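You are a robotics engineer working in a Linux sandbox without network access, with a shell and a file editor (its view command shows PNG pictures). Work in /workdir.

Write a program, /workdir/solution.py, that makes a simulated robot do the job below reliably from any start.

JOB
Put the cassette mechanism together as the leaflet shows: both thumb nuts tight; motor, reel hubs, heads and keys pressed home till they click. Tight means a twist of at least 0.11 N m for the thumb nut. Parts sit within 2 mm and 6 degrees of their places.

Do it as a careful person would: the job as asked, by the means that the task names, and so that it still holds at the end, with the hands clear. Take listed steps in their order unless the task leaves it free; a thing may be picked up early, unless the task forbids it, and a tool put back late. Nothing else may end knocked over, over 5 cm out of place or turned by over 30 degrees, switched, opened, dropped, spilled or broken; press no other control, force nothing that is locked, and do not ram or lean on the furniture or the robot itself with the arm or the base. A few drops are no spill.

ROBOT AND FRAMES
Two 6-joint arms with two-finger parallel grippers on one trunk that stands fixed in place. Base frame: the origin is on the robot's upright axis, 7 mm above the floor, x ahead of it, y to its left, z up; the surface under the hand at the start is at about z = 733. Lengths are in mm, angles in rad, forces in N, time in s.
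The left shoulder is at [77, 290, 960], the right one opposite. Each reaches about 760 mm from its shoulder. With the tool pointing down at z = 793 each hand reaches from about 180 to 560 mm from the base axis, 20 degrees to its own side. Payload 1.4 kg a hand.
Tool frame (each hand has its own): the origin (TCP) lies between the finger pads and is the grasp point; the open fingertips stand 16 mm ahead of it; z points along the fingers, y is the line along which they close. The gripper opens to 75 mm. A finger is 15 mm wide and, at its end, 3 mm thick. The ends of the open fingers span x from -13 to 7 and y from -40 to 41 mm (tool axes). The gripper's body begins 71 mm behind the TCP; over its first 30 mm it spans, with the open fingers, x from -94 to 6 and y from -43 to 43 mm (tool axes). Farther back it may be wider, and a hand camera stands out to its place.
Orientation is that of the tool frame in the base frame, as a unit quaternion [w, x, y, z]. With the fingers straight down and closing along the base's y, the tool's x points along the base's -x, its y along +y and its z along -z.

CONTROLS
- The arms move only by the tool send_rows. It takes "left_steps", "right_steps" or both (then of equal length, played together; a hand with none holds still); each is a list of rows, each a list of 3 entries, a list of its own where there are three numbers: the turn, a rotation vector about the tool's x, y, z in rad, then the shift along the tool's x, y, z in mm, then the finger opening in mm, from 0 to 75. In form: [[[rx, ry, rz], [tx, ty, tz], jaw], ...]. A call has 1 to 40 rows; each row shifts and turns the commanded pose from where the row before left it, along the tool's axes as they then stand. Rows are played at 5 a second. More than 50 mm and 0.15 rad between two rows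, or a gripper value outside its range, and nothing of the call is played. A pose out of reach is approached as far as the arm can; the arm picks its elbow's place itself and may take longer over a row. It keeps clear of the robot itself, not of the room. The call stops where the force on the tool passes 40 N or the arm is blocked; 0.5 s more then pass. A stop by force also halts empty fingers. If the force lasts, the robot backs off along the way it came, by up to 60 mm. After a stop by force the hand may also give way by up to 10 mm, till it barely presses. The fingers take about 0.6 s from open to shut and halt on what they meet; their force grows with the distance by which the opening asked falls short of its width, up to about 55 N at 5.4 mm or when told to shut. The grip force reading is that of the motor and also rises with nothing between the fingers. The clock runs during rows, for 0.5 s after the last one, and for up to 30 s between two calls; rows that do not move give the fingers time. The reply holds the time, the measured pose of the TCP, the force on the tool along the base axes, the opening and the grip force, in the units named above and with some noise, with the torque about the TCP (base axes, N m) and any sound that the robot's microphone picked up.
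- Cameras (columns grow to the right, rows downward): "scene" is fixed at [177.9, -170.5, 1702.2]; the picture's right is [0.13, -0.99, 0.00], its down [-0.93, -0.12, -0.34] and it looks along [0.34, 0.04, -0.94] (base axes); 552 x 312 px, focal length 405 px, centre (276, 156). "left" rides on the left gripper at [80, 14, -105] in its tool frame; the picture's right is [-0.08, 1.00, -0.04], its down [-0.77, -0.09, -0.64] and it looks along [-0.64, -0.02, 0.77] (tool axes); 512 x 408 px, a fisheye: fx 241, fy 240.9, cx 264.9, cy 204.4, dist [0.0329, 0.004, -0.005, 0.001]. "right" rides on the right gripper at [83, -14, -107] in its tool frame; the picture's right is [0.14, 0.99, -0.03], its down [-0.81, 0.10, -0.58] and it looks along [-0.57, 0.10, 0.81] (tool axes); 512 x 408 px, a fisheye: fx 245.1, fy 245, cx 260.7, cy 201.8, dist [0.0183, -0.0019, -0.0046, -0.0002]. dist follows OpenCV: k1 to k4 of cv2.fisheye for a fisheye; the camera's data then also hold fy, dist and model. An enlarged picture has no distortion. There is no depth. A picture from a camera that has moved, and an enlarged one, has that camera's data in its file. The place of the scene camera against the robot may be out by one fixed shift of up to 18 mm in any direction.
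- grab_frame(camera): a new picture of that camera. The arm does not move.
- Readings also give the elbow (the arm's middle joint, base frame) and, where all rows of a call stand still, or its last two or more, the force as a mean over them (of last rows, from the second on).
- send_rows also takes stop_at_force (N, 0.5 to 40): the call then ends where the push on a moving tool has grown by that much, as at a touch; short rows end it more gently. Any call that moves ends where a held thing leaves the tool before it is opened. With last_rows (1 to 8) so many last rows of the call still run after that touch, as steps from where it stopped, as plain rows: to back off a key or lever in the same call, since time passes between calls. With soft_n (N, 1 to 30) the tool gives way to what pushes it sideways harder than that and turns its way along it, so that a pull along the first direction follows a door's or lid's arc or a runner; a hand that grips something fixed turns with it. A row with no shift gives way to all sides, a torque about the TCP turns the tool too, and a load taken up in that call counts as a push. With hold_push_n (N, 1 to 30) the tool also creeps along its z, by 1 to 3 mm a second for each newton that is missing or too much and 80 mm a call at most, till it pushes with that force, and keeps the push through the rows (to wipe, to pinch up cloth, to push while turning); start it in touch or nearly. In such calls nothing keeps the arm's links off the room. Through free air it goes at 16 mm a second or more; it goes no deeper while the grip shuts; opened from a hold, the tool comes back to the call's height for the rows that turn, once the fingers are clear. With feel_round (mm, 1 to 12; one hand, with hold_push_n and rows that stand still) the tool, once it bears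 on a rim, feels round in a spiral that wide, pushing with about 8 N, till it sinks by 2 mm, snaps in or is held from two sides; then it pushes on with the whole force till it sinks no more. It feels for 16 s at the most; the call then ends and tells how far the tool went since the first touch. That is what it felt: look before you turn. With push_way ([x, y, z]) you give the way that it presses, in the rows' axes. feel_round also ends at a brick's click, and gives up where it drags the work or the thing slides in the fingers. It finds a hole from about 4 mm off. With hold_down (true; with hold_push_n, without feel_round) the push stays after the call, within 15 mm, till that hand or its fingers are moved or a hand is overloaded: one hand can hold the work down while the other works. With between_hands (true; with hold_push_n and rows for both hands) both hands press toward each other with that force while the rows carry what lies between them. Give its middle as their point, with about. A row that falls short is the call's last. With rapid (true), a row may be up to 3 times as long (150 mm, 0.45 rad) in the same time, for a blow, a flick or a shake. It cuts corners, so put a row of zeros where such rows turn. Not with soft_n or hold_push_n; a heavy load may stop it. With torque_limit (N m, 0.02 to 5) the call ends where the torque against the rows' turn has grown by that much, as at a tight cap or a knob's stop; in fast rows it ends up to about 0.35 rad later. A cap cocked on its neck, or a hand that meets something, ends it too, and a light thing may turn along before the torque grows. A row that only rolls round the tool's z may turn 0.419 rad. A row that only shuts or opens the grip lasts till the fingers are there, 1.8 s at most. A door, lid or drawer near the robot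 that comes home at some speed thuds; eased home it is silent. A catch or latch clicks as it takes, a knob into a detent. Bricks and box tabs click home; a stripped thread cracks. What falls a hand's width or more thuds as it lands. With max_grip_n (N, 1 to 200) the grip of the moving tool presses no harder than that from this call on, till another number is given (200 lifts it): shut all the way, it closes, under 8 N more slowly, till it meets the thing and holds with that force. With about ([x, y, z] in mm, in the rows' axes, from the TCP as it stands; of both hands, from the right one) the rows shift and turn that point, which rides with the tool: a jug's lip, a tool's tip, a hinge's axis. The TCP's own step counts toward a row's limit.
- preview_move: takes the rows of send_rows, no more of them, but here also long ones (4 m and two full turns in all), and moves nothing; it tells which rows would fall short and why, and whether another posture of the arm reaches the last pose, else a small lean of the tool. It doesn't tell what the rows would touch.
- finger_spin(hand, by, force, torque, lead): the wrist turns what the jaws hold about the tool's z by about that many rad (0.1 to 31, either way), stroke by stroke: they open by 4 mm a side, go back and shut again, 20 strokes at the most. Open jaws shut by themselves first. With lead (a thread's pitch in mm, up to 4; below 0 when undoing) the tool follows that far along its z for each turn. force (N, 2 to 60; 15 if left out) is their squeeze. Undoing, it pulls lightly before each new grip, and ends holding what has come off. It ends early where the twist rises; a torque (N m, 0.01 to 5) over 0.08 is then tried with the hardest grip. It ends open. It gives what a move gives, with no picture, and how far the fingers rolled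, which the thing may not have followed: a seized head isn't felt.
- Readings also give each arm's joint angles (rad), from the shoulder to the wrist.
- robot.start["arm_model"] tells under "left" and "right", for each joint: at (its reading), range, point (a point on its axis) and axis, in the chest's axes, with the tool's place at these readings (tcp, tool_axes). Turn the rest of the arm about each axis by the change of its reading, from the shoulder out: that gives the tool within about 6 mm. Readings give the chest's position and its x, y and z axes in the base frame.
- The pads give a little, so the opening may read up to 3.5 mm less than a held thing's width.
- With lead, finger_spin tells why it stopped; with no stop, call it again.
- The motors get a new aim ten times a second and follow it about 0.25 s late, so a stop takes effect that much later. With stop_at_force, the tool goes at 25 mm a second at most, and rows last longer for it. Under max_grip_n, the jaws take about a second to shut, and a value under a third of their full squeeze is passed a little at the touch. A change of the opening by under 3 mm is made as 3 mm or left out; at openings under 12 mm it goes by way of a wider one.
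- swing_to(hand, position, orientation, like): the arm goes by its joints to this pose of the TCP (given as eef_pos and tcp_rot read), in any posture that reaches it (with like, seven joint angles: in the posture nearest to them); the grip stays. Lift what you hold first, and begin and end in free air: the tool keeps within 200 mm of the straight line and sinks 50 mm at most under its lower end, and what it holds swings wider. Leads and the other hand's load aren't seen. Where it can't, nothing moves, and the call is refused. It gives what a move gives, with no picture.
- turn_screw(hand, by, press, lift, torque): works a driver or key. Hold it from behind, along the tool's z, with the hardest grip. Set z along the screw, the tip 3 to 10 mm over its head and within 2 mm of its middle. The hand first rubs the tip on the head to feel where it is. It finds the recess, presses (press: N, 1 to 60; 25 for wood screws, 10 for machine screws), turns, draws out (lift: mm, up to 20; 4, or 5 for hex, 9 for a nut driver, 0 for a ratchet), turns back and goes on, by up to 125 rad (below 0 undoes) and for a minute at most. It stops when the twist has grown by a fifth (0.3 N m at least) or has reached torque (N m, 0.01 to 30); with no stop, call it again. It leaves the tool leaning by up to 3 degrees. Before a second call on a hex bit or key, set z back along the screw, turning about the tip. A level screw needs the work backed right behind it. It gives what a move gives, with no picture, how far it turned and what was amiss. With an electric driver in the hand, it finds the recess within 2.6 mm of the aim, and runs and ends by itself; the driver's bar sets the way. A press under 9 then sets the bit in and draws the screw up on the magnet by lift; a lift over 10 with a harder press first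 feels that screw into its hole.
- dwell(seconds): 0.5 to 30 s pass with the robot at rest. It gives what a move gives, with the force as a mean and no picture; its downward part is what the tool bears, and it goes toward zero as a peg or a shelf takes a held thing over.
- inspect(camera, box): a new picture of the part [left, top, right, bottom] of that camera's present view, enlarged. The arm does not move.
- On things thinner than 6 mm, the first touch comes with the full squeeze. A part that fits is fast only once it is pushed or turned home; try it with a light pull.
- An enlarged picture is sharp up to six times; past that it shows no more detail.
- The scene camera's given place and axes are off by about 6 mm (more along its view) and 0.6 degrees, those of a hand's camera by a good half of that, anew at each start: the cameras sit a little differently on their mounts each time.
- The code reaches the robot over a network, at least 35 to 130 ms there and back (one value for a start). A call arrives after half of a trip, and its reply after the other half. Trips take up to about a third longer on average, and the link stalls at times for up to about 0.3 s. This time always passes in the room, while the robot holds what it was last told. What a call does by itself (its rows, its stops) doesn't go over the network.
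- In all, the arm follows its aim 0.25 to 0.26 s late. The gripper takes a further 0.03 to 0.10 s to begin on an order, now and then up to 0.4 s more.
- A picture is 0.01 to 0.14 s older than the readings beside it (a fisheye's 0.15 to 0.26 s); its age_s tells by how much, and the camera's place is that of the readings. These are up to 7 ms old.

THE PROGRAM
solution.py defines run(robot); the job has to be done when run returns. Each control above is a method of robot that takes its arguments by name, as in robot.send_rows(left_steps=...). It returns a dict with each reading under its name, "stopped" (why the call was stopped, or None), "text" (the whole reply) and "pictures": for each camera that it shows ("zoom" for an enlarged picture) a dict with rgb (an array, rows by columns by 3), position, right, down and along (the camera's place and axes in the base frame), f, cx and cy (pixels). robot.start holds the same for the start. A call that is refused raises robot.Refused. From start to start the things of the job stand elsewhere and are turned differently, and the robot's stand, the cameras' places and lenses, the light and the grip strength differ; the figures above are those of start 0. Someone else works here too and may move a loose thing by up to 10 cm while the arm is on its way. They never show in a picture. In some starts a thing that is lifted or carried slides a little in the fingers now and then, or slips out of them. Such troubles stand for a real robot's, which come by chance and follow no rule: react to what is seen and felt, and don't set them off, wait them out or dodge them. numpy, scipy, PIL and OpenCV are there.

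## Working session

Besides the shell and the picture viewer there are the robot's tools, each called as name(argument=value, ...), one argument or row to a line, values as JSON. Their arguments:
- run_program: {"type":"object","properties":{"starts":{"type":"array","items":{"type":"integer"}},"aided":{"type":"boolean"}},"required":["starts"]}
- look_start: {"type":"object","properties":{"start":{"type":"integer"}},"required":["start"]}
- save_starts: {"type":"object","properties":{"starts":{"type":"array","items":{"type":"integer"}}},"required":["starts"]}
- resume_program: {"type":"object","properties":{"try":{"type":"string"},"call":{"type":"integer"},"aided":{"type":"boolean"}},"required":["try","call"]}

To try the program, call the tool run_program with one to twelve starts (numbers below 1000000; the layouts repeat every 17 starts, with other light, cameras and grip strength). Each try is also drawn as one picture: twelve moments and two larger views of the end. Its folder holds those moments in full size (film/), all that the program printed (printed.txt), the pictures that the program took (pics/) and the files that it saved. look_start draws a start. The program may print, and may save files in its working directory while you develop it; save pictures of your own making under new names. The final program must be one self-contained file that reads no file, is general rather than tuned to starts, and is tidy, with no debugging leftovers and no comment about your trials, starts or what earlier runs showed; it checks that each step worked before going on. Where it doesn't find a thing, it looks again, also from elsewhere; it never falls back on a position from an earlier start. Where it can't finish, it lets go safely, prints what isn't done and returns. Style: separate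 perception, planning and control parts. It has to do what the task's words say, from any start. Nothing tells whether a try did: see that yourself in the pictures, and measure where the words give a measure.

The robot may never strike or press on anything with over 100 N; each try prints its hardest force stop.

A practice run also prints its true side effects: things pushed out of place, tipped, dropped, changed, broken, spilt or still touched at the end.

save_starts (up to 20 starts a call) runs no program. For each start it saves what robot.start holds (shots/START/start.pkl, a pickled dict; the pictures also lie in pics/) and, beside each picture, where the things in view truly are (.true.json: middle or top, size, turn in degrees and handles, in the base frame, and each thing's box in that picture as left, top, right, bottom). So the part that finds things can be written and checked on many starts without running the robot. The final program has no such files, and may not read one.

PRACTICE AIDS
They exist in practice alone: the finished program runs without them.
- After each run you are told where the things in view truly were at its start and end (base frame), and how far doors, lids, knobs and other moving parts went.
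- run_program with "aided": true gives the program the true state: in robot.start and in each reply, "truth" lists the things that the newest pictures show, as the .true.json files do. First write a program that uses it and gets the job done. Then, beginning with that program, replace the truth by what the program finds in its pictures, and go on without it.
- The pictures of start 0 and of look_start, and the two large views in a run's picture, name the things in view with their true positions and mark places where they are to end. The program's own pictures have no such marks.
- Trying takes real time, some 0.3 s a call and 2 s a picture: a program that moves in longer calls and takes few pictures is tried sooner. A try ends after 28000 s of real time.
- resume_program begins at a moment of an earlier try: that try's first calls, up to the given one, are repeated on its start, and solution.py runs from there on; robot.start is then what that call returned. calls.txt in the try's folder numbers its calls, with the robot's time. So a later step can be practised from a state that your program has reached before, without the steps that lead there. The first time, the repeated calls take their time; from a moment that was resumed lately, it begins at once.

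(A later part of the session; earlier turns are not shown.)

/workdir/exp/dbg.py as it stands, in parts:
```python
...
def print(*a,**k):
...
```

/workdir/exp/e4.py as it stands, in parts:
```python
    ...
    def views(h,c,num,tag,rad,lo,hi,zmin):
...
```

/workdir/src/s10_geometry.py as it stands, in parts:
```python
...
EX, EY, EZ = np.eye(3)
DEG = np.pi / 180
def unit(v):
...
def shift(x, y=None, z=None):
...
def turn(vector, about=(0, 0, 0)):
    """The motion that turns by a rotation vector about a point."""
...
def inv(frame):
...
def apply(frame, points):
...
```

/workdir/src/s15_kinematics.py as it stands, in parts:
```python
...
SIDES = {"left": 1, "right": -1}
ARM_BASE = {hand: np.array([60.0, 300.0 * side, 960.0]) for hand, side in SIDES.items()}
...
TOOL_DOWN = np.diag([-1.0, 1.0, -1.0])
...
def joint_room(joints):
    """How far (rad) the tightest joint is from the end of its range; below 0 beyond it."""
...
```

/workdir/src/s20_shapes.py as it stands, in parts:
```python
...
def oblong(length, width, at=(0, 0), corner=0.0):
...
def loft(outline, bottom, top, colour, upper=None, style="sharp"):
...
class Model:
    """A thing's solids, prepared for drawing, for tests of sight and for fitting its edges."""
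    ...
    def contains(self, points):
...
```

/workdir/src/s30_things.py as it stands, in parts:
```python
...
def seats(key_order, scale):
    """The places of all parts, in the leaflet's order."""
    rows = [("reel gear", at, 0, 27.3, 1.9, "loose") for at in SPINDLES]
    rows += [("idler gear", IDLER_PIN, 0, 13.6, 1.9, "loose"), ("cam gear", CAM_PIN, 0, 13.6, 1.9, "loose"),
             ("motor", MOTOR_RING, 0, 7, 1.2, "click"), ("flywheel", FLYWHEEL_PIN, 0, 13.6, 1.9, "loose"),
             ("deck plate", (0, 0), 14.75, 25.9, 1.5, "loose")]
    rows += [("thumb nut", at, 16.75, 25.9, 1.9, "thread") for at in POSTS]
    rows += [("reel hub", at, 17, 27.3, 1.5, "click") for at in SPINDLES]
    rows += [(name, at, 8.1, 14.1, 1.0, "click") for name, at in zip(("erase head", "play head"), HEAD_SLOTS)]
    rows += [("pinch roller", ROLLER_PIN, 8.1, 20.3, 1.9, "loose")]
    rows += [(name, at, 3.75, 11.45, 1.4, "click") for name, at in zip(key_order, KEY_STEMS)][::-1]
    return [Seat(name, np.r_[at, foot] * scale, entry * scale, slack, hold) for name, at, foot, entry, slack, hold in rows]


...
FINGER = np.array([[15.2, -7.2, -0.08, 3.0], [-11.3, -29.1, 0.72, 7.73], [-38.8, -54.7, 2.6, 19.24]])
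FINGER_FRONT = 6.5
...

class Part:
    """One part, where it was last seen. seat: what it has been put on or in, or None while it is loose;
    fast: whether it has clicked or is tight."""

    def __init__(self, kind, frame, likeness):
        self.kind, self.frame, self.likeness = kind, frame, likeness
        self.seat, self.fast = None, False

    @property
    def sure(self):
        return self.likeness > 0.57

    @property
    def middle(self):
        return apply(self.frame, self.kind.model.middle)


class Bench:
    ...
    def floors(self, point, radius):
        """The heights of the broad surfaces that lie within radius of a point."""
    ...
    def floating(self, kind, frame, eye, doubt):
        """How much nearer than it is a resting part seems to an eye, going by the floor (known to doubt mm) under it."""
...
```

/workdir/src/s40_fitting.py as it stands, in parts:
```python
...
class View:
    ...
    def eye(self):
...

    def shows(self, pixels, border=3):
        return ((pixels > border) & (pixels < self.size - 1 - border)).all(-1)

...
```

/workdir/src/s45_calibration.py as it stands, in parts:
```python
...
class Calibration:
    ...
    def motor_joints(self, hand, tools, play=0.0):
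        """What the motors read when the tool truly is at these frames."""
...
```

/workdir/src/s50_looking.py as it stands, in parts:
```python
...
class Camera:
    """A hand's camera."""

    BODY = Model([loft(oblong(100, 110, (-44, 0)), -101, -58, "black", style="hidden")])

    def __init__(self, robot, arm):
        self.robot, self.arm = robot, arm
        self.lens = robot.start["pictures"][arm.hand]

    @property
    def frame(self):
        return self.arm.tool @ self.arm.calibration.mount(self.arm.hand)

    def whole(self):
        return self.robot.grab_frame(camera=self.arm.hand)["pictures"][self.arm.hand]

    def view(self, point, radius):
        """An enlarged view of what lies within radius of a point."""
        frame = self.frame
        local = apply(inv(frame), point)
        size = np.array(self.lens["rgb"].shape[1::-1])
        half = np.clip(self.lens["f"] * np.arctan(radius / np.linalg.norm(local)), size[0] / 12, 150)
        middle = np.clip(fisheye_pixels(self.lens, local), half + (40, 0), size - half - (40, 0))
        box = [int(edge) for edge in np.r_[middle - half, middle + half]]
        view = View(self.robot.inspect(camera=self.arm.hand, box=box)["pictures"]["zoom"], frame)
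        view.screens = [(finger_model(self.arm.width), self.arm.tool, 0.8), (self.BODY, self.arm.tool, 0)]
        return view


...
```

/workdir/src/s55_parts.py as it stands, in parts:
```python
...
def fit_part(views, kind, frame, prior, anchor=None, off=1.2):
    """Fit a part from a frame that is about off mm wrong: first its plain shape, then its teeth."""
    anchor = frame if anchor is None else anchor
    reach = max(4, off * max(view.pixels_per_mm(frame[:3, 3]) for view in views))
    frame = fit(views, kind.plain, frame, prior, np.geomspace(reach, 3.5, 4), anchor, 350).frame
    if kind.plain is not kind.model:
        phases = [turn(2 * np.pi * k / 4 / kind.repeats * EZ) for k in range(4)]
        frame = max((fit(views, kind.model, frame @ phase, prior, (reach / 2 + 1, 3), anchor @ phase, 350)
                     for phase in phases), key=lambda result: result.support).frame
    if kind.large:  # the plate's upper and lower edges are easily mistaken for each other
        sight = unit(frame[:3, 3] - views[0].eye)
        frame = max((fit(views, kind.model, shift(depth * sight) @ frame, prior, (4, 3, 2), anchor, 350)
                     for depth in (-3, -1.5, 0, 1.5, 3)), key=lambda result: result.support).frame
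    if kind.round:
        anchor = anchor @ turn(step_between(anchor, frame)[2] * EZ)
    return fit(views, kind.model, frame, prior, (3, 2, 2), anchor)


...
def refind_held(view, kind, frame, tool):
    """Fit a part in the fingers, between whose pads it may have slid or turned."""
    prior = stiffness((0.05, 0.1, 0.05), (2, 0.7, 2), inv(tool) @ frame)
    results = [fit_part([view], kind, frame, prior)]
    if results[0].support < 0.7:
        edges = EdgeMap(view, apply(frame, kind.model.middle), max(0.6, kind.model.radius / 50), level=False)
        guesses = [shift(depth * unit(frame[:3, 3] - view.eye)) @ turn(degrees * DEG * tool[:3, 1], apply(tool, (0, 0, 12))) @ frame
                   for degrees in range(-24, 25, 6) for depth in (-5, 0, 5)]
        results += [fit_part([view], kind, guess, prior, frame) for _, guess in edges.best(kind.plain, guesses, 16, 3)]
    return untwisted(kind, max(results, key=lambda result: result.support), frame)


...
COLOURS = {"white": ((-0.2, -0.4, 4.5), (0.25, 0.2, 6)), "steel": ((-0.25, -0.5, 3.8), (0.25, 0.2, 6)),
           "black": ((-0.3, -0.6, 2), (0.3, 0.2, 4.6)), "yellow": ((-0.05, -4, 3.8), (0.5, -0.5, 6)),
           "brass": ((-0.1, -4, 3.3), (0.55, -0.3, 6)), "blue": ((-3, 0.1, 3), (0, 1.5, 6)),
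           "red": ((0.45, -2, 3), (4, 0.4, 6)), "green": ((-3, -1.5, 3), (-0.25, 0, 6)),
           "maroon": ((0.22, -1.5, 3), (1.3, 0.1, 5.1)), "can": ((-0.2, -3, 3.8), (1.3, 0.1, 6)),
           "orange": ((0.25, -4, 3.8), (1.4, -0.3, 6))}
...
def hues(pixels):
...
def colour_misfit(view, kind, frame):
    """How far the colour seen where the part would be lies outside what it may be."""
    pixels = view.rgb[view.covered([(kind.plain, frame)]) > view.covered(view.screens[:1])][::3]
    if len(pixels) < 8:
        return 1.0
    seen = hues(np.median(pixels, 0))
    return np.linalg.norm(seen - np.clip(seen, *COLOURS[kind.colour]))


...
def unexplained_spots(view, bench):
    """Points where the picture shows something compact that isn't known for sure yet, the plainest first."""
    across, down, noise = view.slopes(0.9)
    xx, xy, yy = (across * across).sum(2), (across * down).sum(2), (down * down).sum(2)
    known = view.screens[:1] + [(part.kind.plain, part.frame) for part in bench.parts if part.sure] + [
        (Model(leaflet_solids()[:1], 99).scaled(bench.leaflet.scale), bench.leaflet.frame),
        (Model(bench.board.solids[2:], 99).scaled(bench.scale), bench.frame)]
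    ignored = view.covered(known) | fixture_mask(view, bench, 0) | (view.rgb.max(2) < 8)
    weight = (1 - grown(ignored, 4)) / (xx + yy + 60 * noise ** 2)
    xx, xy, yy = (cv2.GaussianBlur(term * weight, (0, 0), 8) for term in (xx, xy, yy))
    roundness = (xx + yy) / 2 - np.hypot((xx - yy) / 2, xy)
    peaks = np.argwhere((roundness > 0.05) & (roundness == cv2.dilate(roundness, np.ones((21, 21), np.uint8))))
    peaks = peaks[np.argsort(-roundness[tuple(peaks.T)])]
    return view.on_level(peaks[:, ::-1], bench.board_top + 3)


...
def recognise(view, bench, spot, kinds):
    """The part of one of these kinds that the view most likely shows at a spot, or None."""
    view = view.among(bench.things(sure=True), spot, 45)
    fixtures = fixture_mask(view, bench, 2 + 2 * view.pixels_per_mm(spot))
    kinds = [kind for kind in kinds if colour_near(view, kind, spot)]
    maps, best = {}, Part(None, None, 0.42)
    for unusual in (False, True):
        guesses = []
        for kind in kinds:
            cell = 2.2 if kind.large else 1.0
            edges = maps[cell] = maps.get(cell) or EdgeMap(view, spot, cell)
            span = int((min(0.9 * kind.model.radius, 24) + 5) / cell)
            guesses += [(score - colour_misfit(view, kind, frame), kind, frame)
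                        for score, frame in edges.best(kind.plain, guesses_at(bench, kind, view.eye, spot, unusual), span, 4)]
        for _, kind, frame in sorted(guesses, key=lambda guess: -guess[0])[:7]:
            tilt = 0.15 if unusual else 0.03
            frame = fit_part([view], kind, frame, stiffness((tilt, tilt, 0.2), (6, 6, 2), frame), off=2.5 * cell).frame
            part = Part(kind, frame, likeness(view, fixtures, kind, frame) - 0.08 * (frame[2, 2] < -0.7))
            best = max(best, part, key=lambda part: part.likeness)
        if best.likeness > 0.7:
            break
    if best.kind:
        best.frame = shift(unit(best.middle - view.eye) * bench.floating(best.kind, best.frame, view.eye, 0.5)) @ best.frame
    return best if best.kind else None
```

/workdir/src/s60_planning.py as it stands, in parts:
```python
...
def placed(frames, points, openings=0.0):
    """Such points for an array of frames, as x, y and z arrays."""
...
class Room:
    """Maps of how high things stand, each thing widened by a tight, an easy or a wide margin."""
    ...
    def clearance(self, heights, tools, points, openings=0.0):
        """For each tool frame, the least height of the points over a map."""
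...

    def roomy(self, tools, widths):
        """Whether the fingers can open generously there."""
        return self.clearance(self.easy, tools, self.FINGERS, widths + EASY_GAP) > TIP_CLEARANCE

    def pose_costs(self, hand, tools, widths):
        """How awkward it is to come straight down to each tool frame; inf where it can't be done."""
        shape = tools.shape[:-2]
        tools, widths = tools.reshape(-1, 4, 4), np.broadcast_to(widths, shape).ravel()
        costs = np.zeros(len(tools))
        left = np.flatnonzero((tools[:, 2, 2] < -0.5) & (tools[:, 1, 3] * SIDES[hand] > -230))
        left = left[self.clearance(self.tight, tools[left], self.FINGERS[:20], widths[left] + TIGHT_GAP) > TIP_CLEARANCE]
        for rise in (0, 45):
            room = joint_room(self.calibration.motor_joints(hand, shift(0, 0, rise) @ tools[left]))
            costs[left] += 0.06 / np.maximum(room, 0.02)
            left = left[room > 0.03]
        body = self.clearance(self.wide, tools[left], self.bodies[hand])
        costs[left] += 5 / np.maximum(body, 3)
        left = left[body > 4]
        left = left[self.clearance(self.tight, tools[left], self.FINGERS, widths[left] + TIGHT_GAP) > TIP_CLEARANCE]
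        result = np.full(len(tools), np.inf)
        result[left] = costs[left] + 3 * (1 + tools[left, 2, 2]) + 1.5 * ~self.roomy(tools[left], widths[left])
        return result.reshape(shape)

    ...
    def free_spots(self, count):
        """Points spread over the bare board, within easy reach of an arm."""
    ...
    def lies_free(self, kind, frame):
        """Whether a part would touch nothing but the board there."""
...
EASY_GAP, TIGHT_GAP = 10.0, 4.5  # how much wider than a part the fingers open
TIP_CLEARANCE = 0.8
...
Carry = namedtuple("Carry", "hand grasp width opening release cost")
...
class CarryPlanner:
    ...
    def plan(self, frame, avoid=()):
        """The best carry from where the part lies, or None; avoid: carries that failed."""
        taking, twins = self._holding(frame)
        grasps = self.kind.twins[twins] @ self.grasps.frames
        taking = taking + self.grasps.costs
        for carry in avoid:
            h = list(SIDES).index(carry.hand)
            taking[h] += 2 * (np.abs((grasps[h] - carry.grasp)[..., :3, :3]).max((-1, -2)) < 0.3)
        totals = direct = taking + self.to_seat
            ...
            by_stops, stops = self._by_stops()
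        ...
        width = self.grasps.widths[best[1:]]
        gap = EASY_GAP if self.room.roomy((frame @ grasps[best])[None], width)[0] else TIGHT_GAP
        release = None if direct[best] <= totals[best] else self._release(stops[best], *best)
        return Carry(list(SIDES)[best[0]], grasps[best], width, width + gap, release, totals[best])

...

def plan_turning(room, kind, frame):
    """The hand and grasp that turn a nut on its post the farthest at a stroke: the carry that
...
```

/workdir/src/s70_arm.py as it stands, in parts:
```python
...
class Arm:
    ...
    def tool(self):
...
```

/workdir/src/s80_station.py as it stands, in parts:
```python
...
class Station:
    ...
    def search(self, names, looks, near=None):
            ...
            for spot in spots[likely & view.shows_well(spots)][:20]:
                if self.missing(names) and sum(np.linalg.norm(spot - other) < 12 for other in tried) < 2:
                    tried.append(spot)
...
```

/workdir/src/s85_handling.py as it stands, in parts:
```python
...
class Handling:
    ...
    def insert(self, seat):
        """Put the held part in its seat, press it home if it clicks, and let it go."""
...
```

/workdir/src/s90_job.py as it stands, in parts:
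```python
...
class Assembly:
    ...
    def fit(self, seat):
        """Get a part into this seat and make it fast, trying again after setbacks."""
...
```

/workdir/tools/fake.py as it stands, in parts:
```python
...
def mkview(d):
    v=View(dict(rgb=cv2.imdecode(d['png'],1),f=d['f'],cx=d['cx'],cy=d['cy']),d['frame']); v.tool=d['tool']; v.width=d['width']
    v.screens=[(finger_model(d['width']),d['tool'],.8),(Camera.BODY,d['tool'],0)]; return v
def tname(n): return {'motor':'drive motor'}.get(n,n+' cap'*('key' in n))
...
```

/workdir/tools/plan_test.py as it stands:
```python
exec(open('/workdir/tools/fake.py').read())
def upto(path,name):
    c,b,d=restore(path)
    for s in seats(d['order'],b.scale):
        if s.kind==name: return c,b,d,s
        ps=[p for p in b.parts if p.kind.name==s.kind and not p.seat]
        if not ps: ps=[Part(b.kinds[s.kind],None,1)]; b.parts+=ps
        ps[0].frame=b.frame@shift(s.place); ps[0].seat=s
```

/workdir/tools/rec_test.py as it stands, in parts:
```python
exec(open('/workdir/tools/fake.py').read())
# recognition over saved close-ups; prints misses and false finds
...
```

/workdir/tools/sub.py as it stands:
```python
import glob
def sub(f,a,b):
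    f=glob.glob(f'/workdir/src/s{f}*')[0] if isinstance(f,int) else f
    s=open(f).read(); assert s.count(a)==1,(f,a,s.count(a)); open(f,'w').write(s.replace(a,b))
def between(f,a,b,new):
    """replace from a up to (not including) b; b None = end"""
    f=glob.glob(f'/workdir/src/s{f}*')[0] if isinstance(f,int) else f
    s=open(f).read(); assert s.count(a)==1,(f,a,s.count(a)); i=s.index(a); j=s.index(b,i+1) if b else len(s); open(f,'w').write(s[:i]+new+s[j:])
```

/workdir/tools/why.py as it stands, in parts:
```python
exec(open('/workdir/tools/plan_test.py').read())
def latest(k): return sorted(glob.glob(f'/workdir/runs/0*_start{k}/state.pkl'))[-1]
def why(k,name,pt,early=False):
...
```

View /tmp/m.png

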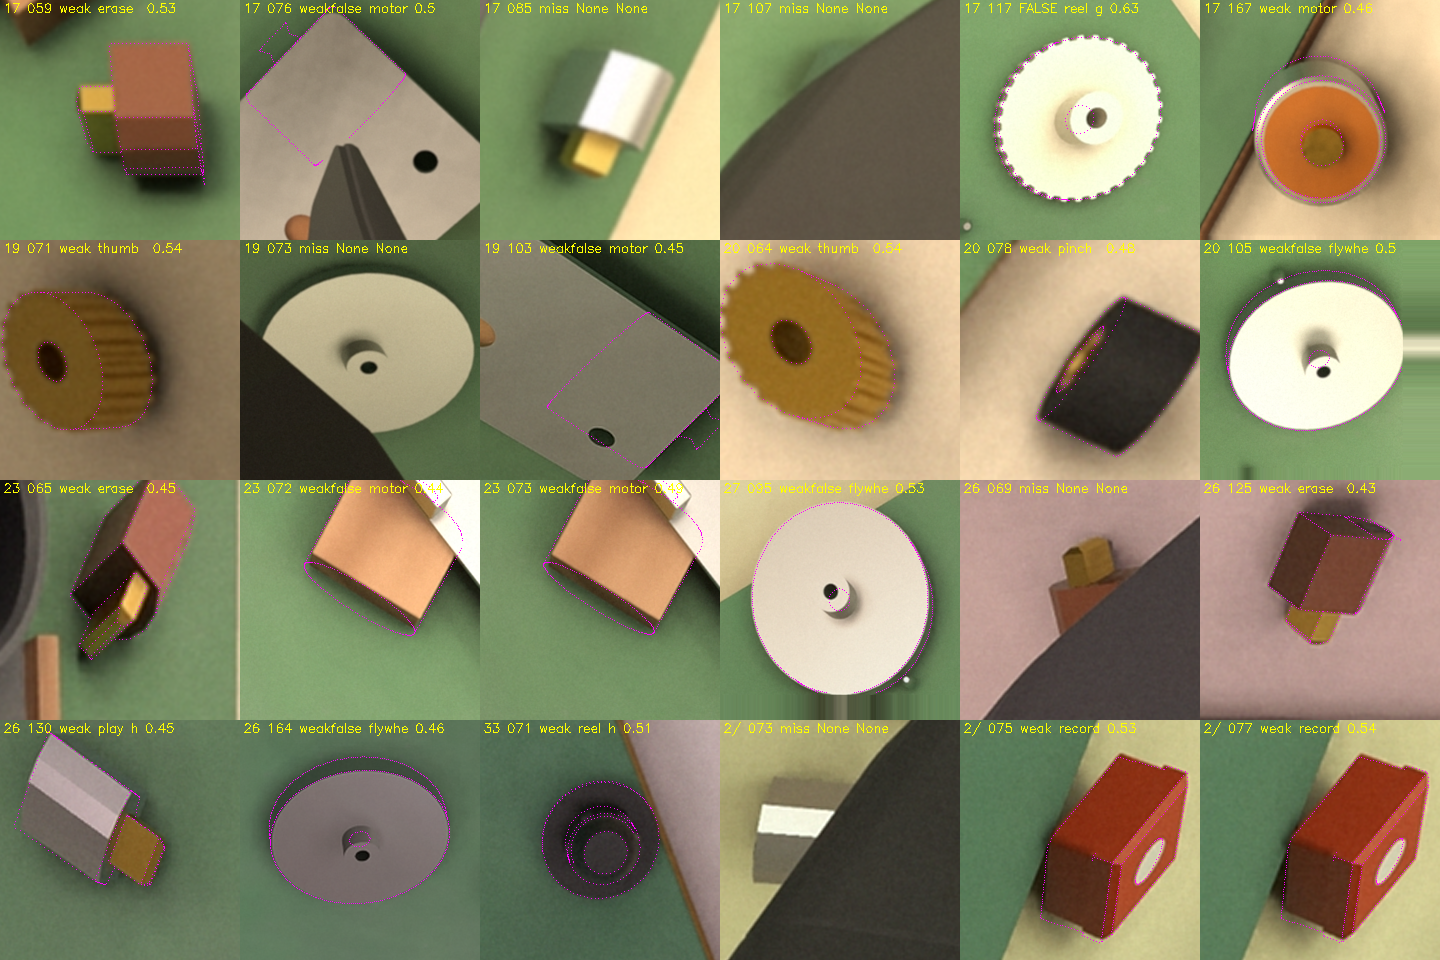

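```bash
cd /workdir && cat > /tmp/ed.py <<'E'
import sys; sys.path.insert(0,'/workdir/tools')
from sub import *
# --- perception
sub(55,'''    seen = hues(np.median(pixels, 0))
    return np.linalg.norm(seen - np.clip(seen, *COLOURS[kind.colour]))''','''    if kind.colour == "steel":  # its darker faces mirror the board
        pixels = pixels[pixels[:, 0] >= np.median(pixels[:, 0])]
    seen = hues(np.median(pixels, 0))
    return np.linalg.norm(seen - np.clip(seen, *COLOURS[kind.colour]))''')
sub(55,'''        best.frame = shift(unit(best.middle - view.eye) * bench.floating(best.kind, best.frame, view.eye, 0.5)) @ best.frame''',
'''        best.frame = view.farther(best.frame, bench.floating(best.kind, best.frame, view.eye, 0.5))''')
sub(40,'''    def shows(self, pixels''','''    def farther(self, frame, distance):
        return shift(distance * unit(frame[:3, 3] - self.eye)) @ frame

    def shows(self, pixels''')
sub(55,'''        sight = unit(frame[:3, 3] - views[0].eye)
        frame = max((fit(views, kind.model, shift(depth * sight) @ frame,''','''        frame = max((fit(views, kind.model, views[0].farther(frame, depth),''')
sub(55,'''shift(depth * unit(frame[:3, 3] - view.eye)) @ turn(degrees * DEG * tool[:3, 1], apply(tool, (0, 0, 12))) @ frame
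''','''view.farther(turn(degrees * DEG * tool[:3, 1], apply(tool, (0, 0, 12))) @ frame, depth)
''')
sub(30,'''class Part:''','''def palm_model(opening):
    """What else of a gripper its camera can't see through: the fingers' roots and the body."""
    roots = [loft(oblong(102, 27, (-44, side * (opening / 2 + 15.5))), -58, -38, "black",
                  oblong(62, 18, (-24, side * (opening / 2 + 11))), "hidden") for side in (1, -1)]
    return Model(roots + [loft(oblong(100, 110, (-44, 0)), -101, -58, "black", style="hidden")])


class Part:''')
between(50,'    BODY = Model(','    def __init__(self, robot, arm)','')
sub(50,'(self.BODY, self.arm.tool, 0)]','(palm_model(self.arm.width), self.arm.tool, 0)]')
sub('/workdir/tools/fake.py','Camera.BODY',"palm_model(d['width'])")
sub(55,"known = view.screens[:1] + [","known = view.screens + [")
sub(30,'14.1, 1.0, "click")','14.1, 1.2, "click")')
sub(80,'for other in tried) < 2:','for other in tried) < 2 + look // 5:')
# --- planning
between(60,'    def roomy(','    def pose_costs','''    def roomy(self, tools, openings):
        """Whether the fingers, so wide open, have room to spare there."""
        return self.clearance(self.easy, tools, self.FINGERS, openings) > TIP_CLEARANCE

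''')
sub(60,'~self.roomy(tools[left], widths[left])','~self.roomy(tools[left], widths[left] + EASY_GAP)')
sub(60,'''        gap = EASY_GAP if self.room.roomy((frame @ grasps[best])[None], width)[0] else TIGHT_GAP
''','''        gap = next((gap for gap in (EASY_GAP, 8, 6) if self.room.roomy((frame @ grasps[best])[None], width + gap)[0]), TIGHT_GAP)
''')
sub(60,'for rise in (0, 45):','for rise in (0, 35):')
sub(60,'''def plan_turning''','''def plan_setting_aside(room, hand, kind, frame, grasp, width):
    """The tool's frame where it sets a held part down on the bare board, the same way up as in frame; or None."""
    middle = apply(frame, kind.model.middle)
    foot = np.r_[middle[:2], kind.foot(frame)]
    frames = [shift(spot - foot) @ turn(degrees * DEG * EZ, middle) @ frame
              for spot in room.free_spots(9) for degrees in range(0, 360, 15)]
    tools = np.reshape([frame @ grasp for frame in frames if room.lies_free(kind, frame)], (-1, 4, 4))
    reach = np.linalg.norm(tools[:, :2, 3] - ARM_BASE[hand][:2], axis=1)
    costs = np.min([room.pose_costs(hand, shift(0, 0, rise) @ tools, width) + rise for rise in (0, 3, 6, 10)], 0)
    costs += 0.03 * np.maximum(reach - 400, 0)
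    return tools[costs.argmin()] if np.isfinite(costs.min(initial=np.inf)) else None


class FetchPlanner:
    """Finds a grasp of any bearing that gets a part out of an awkward place, by improving on random ones."""

    # The tool's yaw, its leans sideways and forward; and the x and z in its frame of the part's middle.
    LOW, HIGH = np.array([[-np.pi, -0.6, -1.0, -14, 5], [np.pi, 0.6, 1.0, 12, 26]])

    def __init__(self, room, part):
        self.room, self.part = room, part  # the room has the part in it
        model = part.kind.plain
        low, high = model.corners.min(0), model.corners.max(0)
        inside = np.random.default_rng(1).uniform(low, high, (16000, 3))
        inside = inside[model.contains(inside)]
        buried = np.all([model.contains(inside + 0.3 * way) for way in (EX, EY, EZ, -EX, -EY, -EZ)], 0)
        self.skin = np.vstack([inside[~buried][:700], model.points[::1 + len(model.points) // 300]])

    def _pinch(self, grasps):
        """For each grasp: how poorly the pads would hold, and the y at which each meets the part."""
        x, y, z = placed(np.linalg.inv(grasps), np.c_[self.skin, np.tile((1, 0), (len(self.skin), 1))].astype(np.float32))
        depth = np.minimum(np.minimum(FINGER[0, 0] - z, FINGER_FRONT - x), 0.77 * (x - FINGER[0, 1]) + 0.64 * (FINGER[0, 0] - z))
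        costs, faces, contacts = 5 * np.maximum(2.5 - depth.max(1), 0), [], []
        for out in (y, -y):
            shrunk, face, widened = (np.where(depth > margin, out, -30).max(1) for margin in (1.3, 0, -1.3))
            weights = np.exp(np.clip(out - face[:, None], -10, 0) / 0.3) * (depth > 0) + 1e-12
            costs += 4 * np.minimum((widened - shrunk) / 2.6, 1)
            faces.append(face)
            contacts.append([(weights * each).sum(1) / weights.sum(1) for each in (x, z)])
        askew = np.linalg.norm(np.subtract(*contacts), axis=0) / np.maximum(faces[0] + faces[1], 1)
        return costs + 8 * np.minimum(askew, 1) + 4 / np.maximum(depth.max(1), 1), faces[0], -faces[1]

    def _rate(self, hand, choices):
        """For each choice: the cost of its pinch, how far it lacks room, the tool's frame and the width held."""
        room, tools = self.room, np.tile(np.eye(4), (len(choices), 1, 1))
        tools[:, :3, :3] = Rotation.from_euler("ZXY", choices[:, :3]).as_matrix() @ TOOL_DOWN
        tools[:, :3, 3] = self.part.middle - tools[:, :3, 0] * choices[:, 3:4] - tools[:, :3, 2] * choices[:, 4:]
        pinch, one, other = self._pinch(inv(self.part.frame) @ tools)
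        widths = np.maximum(one - other, 0)
        tools[:, :3, 3] += tools[:, :3, 1] * (one + other)[:, None] / 2
        joints = np.min([joint_room(room.calibration.motor_joints(hand, shift(0, 0, rise) @ tools)) for rise in (0, 35)], 0)
        lacks = [1.2 - room.clearance(room.tight, tools, room.FINGERS, widths + 8),
                 (4 - room.clearance(room.wide, tools, room.bodies[hand])) / 2, (0.06 - joints) * 20]
        return pinch + np.abs(choices[:, 1]), np.log1p(np.maximum(lacks, 0)).sum(0), tools, widths

    def plan(self, seed):
        """The best carry, with its release left open; or None."""
        draw, options = np.random.default_rng(seed), []
        for hand in SIDES:
            choices = draw.uniform(self.LOW, self.HIGH, (12000, 5))
            for spread in np.geomspace(0.08, 0.004, 12):
                pinch, lack, tools, widths = (np.concatenate(column) for column in zip(
                    *[self._rate(hand, choices[k:k + 1000]) for k in range(0, len(choices), 1000)]))
                order = np.argsort(pinch + 6 * lack)[:80]
                choices = np.tile(choices[order], (20, 1))
                choices[80:] += spread * (self.HIGH - self.LOW) * draw.normal(size=choices[80:].shape)
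            best = order[0]
            if pinch[best] < 9 and lack[best] < 0.7 and tools[best, 1, 3] * SIDES[hand] > -230:
                options.append(Carry(hand, inv(self.part.frame) @ tools[best], widths[best], widths[best] + 8, None,
                                     pinch[best] + 6 * lack[best]))
        return min(options, key=lambda carry: carry.cost, default=None)


def plan_turning''')
E
python3 /tmp/ed.py; cat >> tools/fake.py <<'E'
def ground(b):
    for p in b.parts:
        if not p.seat:
            h=min(p.kind.foot(p.frame)-b.floors(p.middle,p.kind.model.radius),key=abs)
            p.frame=shift(0,0,-h)@p.frame
_restore=restore
def restore(path):
    c,b,d=_restore(path); ground(b); return c,b,d
E
cat > /tmp/t1.py <<'E'
__name__='x'; exec(open('/workdir/tools/why.py').read())
for k,name,pt in [(17,'reel hub',(659,-117,739)),(0,'reel hub',(659,-117,739)),(20,'pinch roller',(178,-142,737)),(3,'pinch roller',(178,-142,737)),(30,'pinch roller',(201,-356,738)),(33,'reel hub',(678,-5,747)),(33,'pinch roller',(694,44,735)),(16,'pinch roller',(694,44,735)),(33,'play key',(747,-78,746)),(16,'play key',(747,-78,746)),(32,'reel hub',(606,-253,751))]:
    why(k,name,pt)
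    c,b,d,s=upto(latest(k),name); b.parts=[p for p in b.parts if p.sure]; p=min(b.parts,key=lambda p:np.linalg.norm(p.middle-pt)); R=Room(b,c); t=time.time(); F=FetchPlanner(R,p)
    for seed in (0,1):
        r=F.plan(seed)
        if r:
            T=p.frame@r.grasp; pin=F._pinch(r.grasp[None])[0]
            print('   FETCH',r.hand,round(r.cost,1),pin,'w',round(r.width,1),'euler',Rotation.from_matrix(T[:3,:3]@TOOL_DOWN).as_euler('ZXY',True).round(),'mid',apply(inv(T),p.middle),'room',joint_room(c.motor_joints(r.hand,T)).round(2),R.clearance(R.wide,T[None],R.bodies[r.hand]),R.clearance(R.tight,T[None],R.FINGERS,r.opening),plan_setting_aside(Room(b,c,p),r.hand,p.kind,p.frame,r.grasp,r.width) is not None,round(time.time()-t),len(F.skin))
        else: print('   FETCH none')
E
python3 /tmp/t1.py
```

```text
17 reel hub  left reach 38 +fing 0 +body 0 all 0 best [-25.2 -20.1 -12.9 -13.2] tilt 65 cost 7.3
17 reel hub  right reach 1737 +fing 0 +body 78 all 0 best [39.  34.2 10.1 -1.7] tilt 38 cost 7.2
   FETCH right 0.6 [0.53] w 17.4 euler [ 21.  -3. -36.] mid [ 4.92 -1.7  12.36] room 0.46 [12.61] [1.23] True 3 955
   FETCH right 0.6 [0.55] w 17.4 euler [ 21.  -2. -35.] mid [ 4.85 -1.69 12.4 ] room 0.36 [17.11] [1.32] True 6 955Traceback (most recent call last):
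  File "/tmp/t1.py", line 3, in <module>
    why(k,name,pt)
    ~~~^^^^^^^^^^^
  File "<string>", line 4, in why
  File "<string>", line 3, in upto
  File "<string>", line 21, in restore
  File "<string>", line 4, in restore
  File "/workdir/src/s30_things.py", line 267, in __init__
    self.chassis = Model(chassis_solids(), 1.2).scaled(scale)
                         ~~~~~~~~~~~~~~^^
  File "/workdir/src/s30_things.py", line 37, in chassis_solids
    solids += pin(at, 0, 27.3)
              ~~~^^^^^^^^^^^^^
TypeError: 'numpy.ndarray' object is not callable
```

```bash
cd /workdir && ls && wc -l src/*.py exp/*.py tools/*
```

```text
__pycache__
data
exp
pics
runs
shots
solution.py
src
start0
tools
    89 src/s10_geometry.py
    67 src/s15_kinematics.py
   136 src/s20_shapes.py
   314 src/s30_things.py
   239 src/s40_fitting.py
   104 src/s45_calibration.py
   133 src/s50_looking.py
   174 src/s55_parts.py
   401 src/s60_planning.py
   121 src/s70_arm.py
   210 src/s80_station.py
   245 src/s85_handling.py
   107 src/s90_job.py
    23 exp/bd.py
    10 exp/cal2.py
    17 exp/cal3.py
    22 exp/cal4.py
    33 exp/ch2.py
    31 exp/chassis_ba.py
   148 exp/dbg.py
    12 exp/e1.py
    41 exp/e10.py
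    44 exp/e11.py
    28 exp/e12.py
    10 exp/e13.py
    41 exp/e14.py
     3 exp/e15.py
    34 exp/e2.py
    25 exp/e3.py
    34 exp/e4.py
    26 exp/e5.py
    27 exp/e6.py
    13 exp/e7.py
    11 exp/e8.py
     7 exp/e9.py
    59 exp/fing.py
    30 exp/k1.py
    42 exp/kin.py
    49 exp/lib0.py
    68 exp/lib1.py
    74 exp/parts.py
    27 exp/prep.py
    13 tools/crops.py
    21 tools/fake.py
     3 tools/lg.sh
    14 tools/lm.py
    53 tools/load.py
     2 tools/mk.sh
    12 tools/mont.py
    10 tools/near.py
    22 tools/plan_all.py
     8 tools/plan_test.py
     7 tools/plot.py
    19 tools/rec_test.py
     8 tools/sub.py
    18 tools/why.py
  3539 total
```

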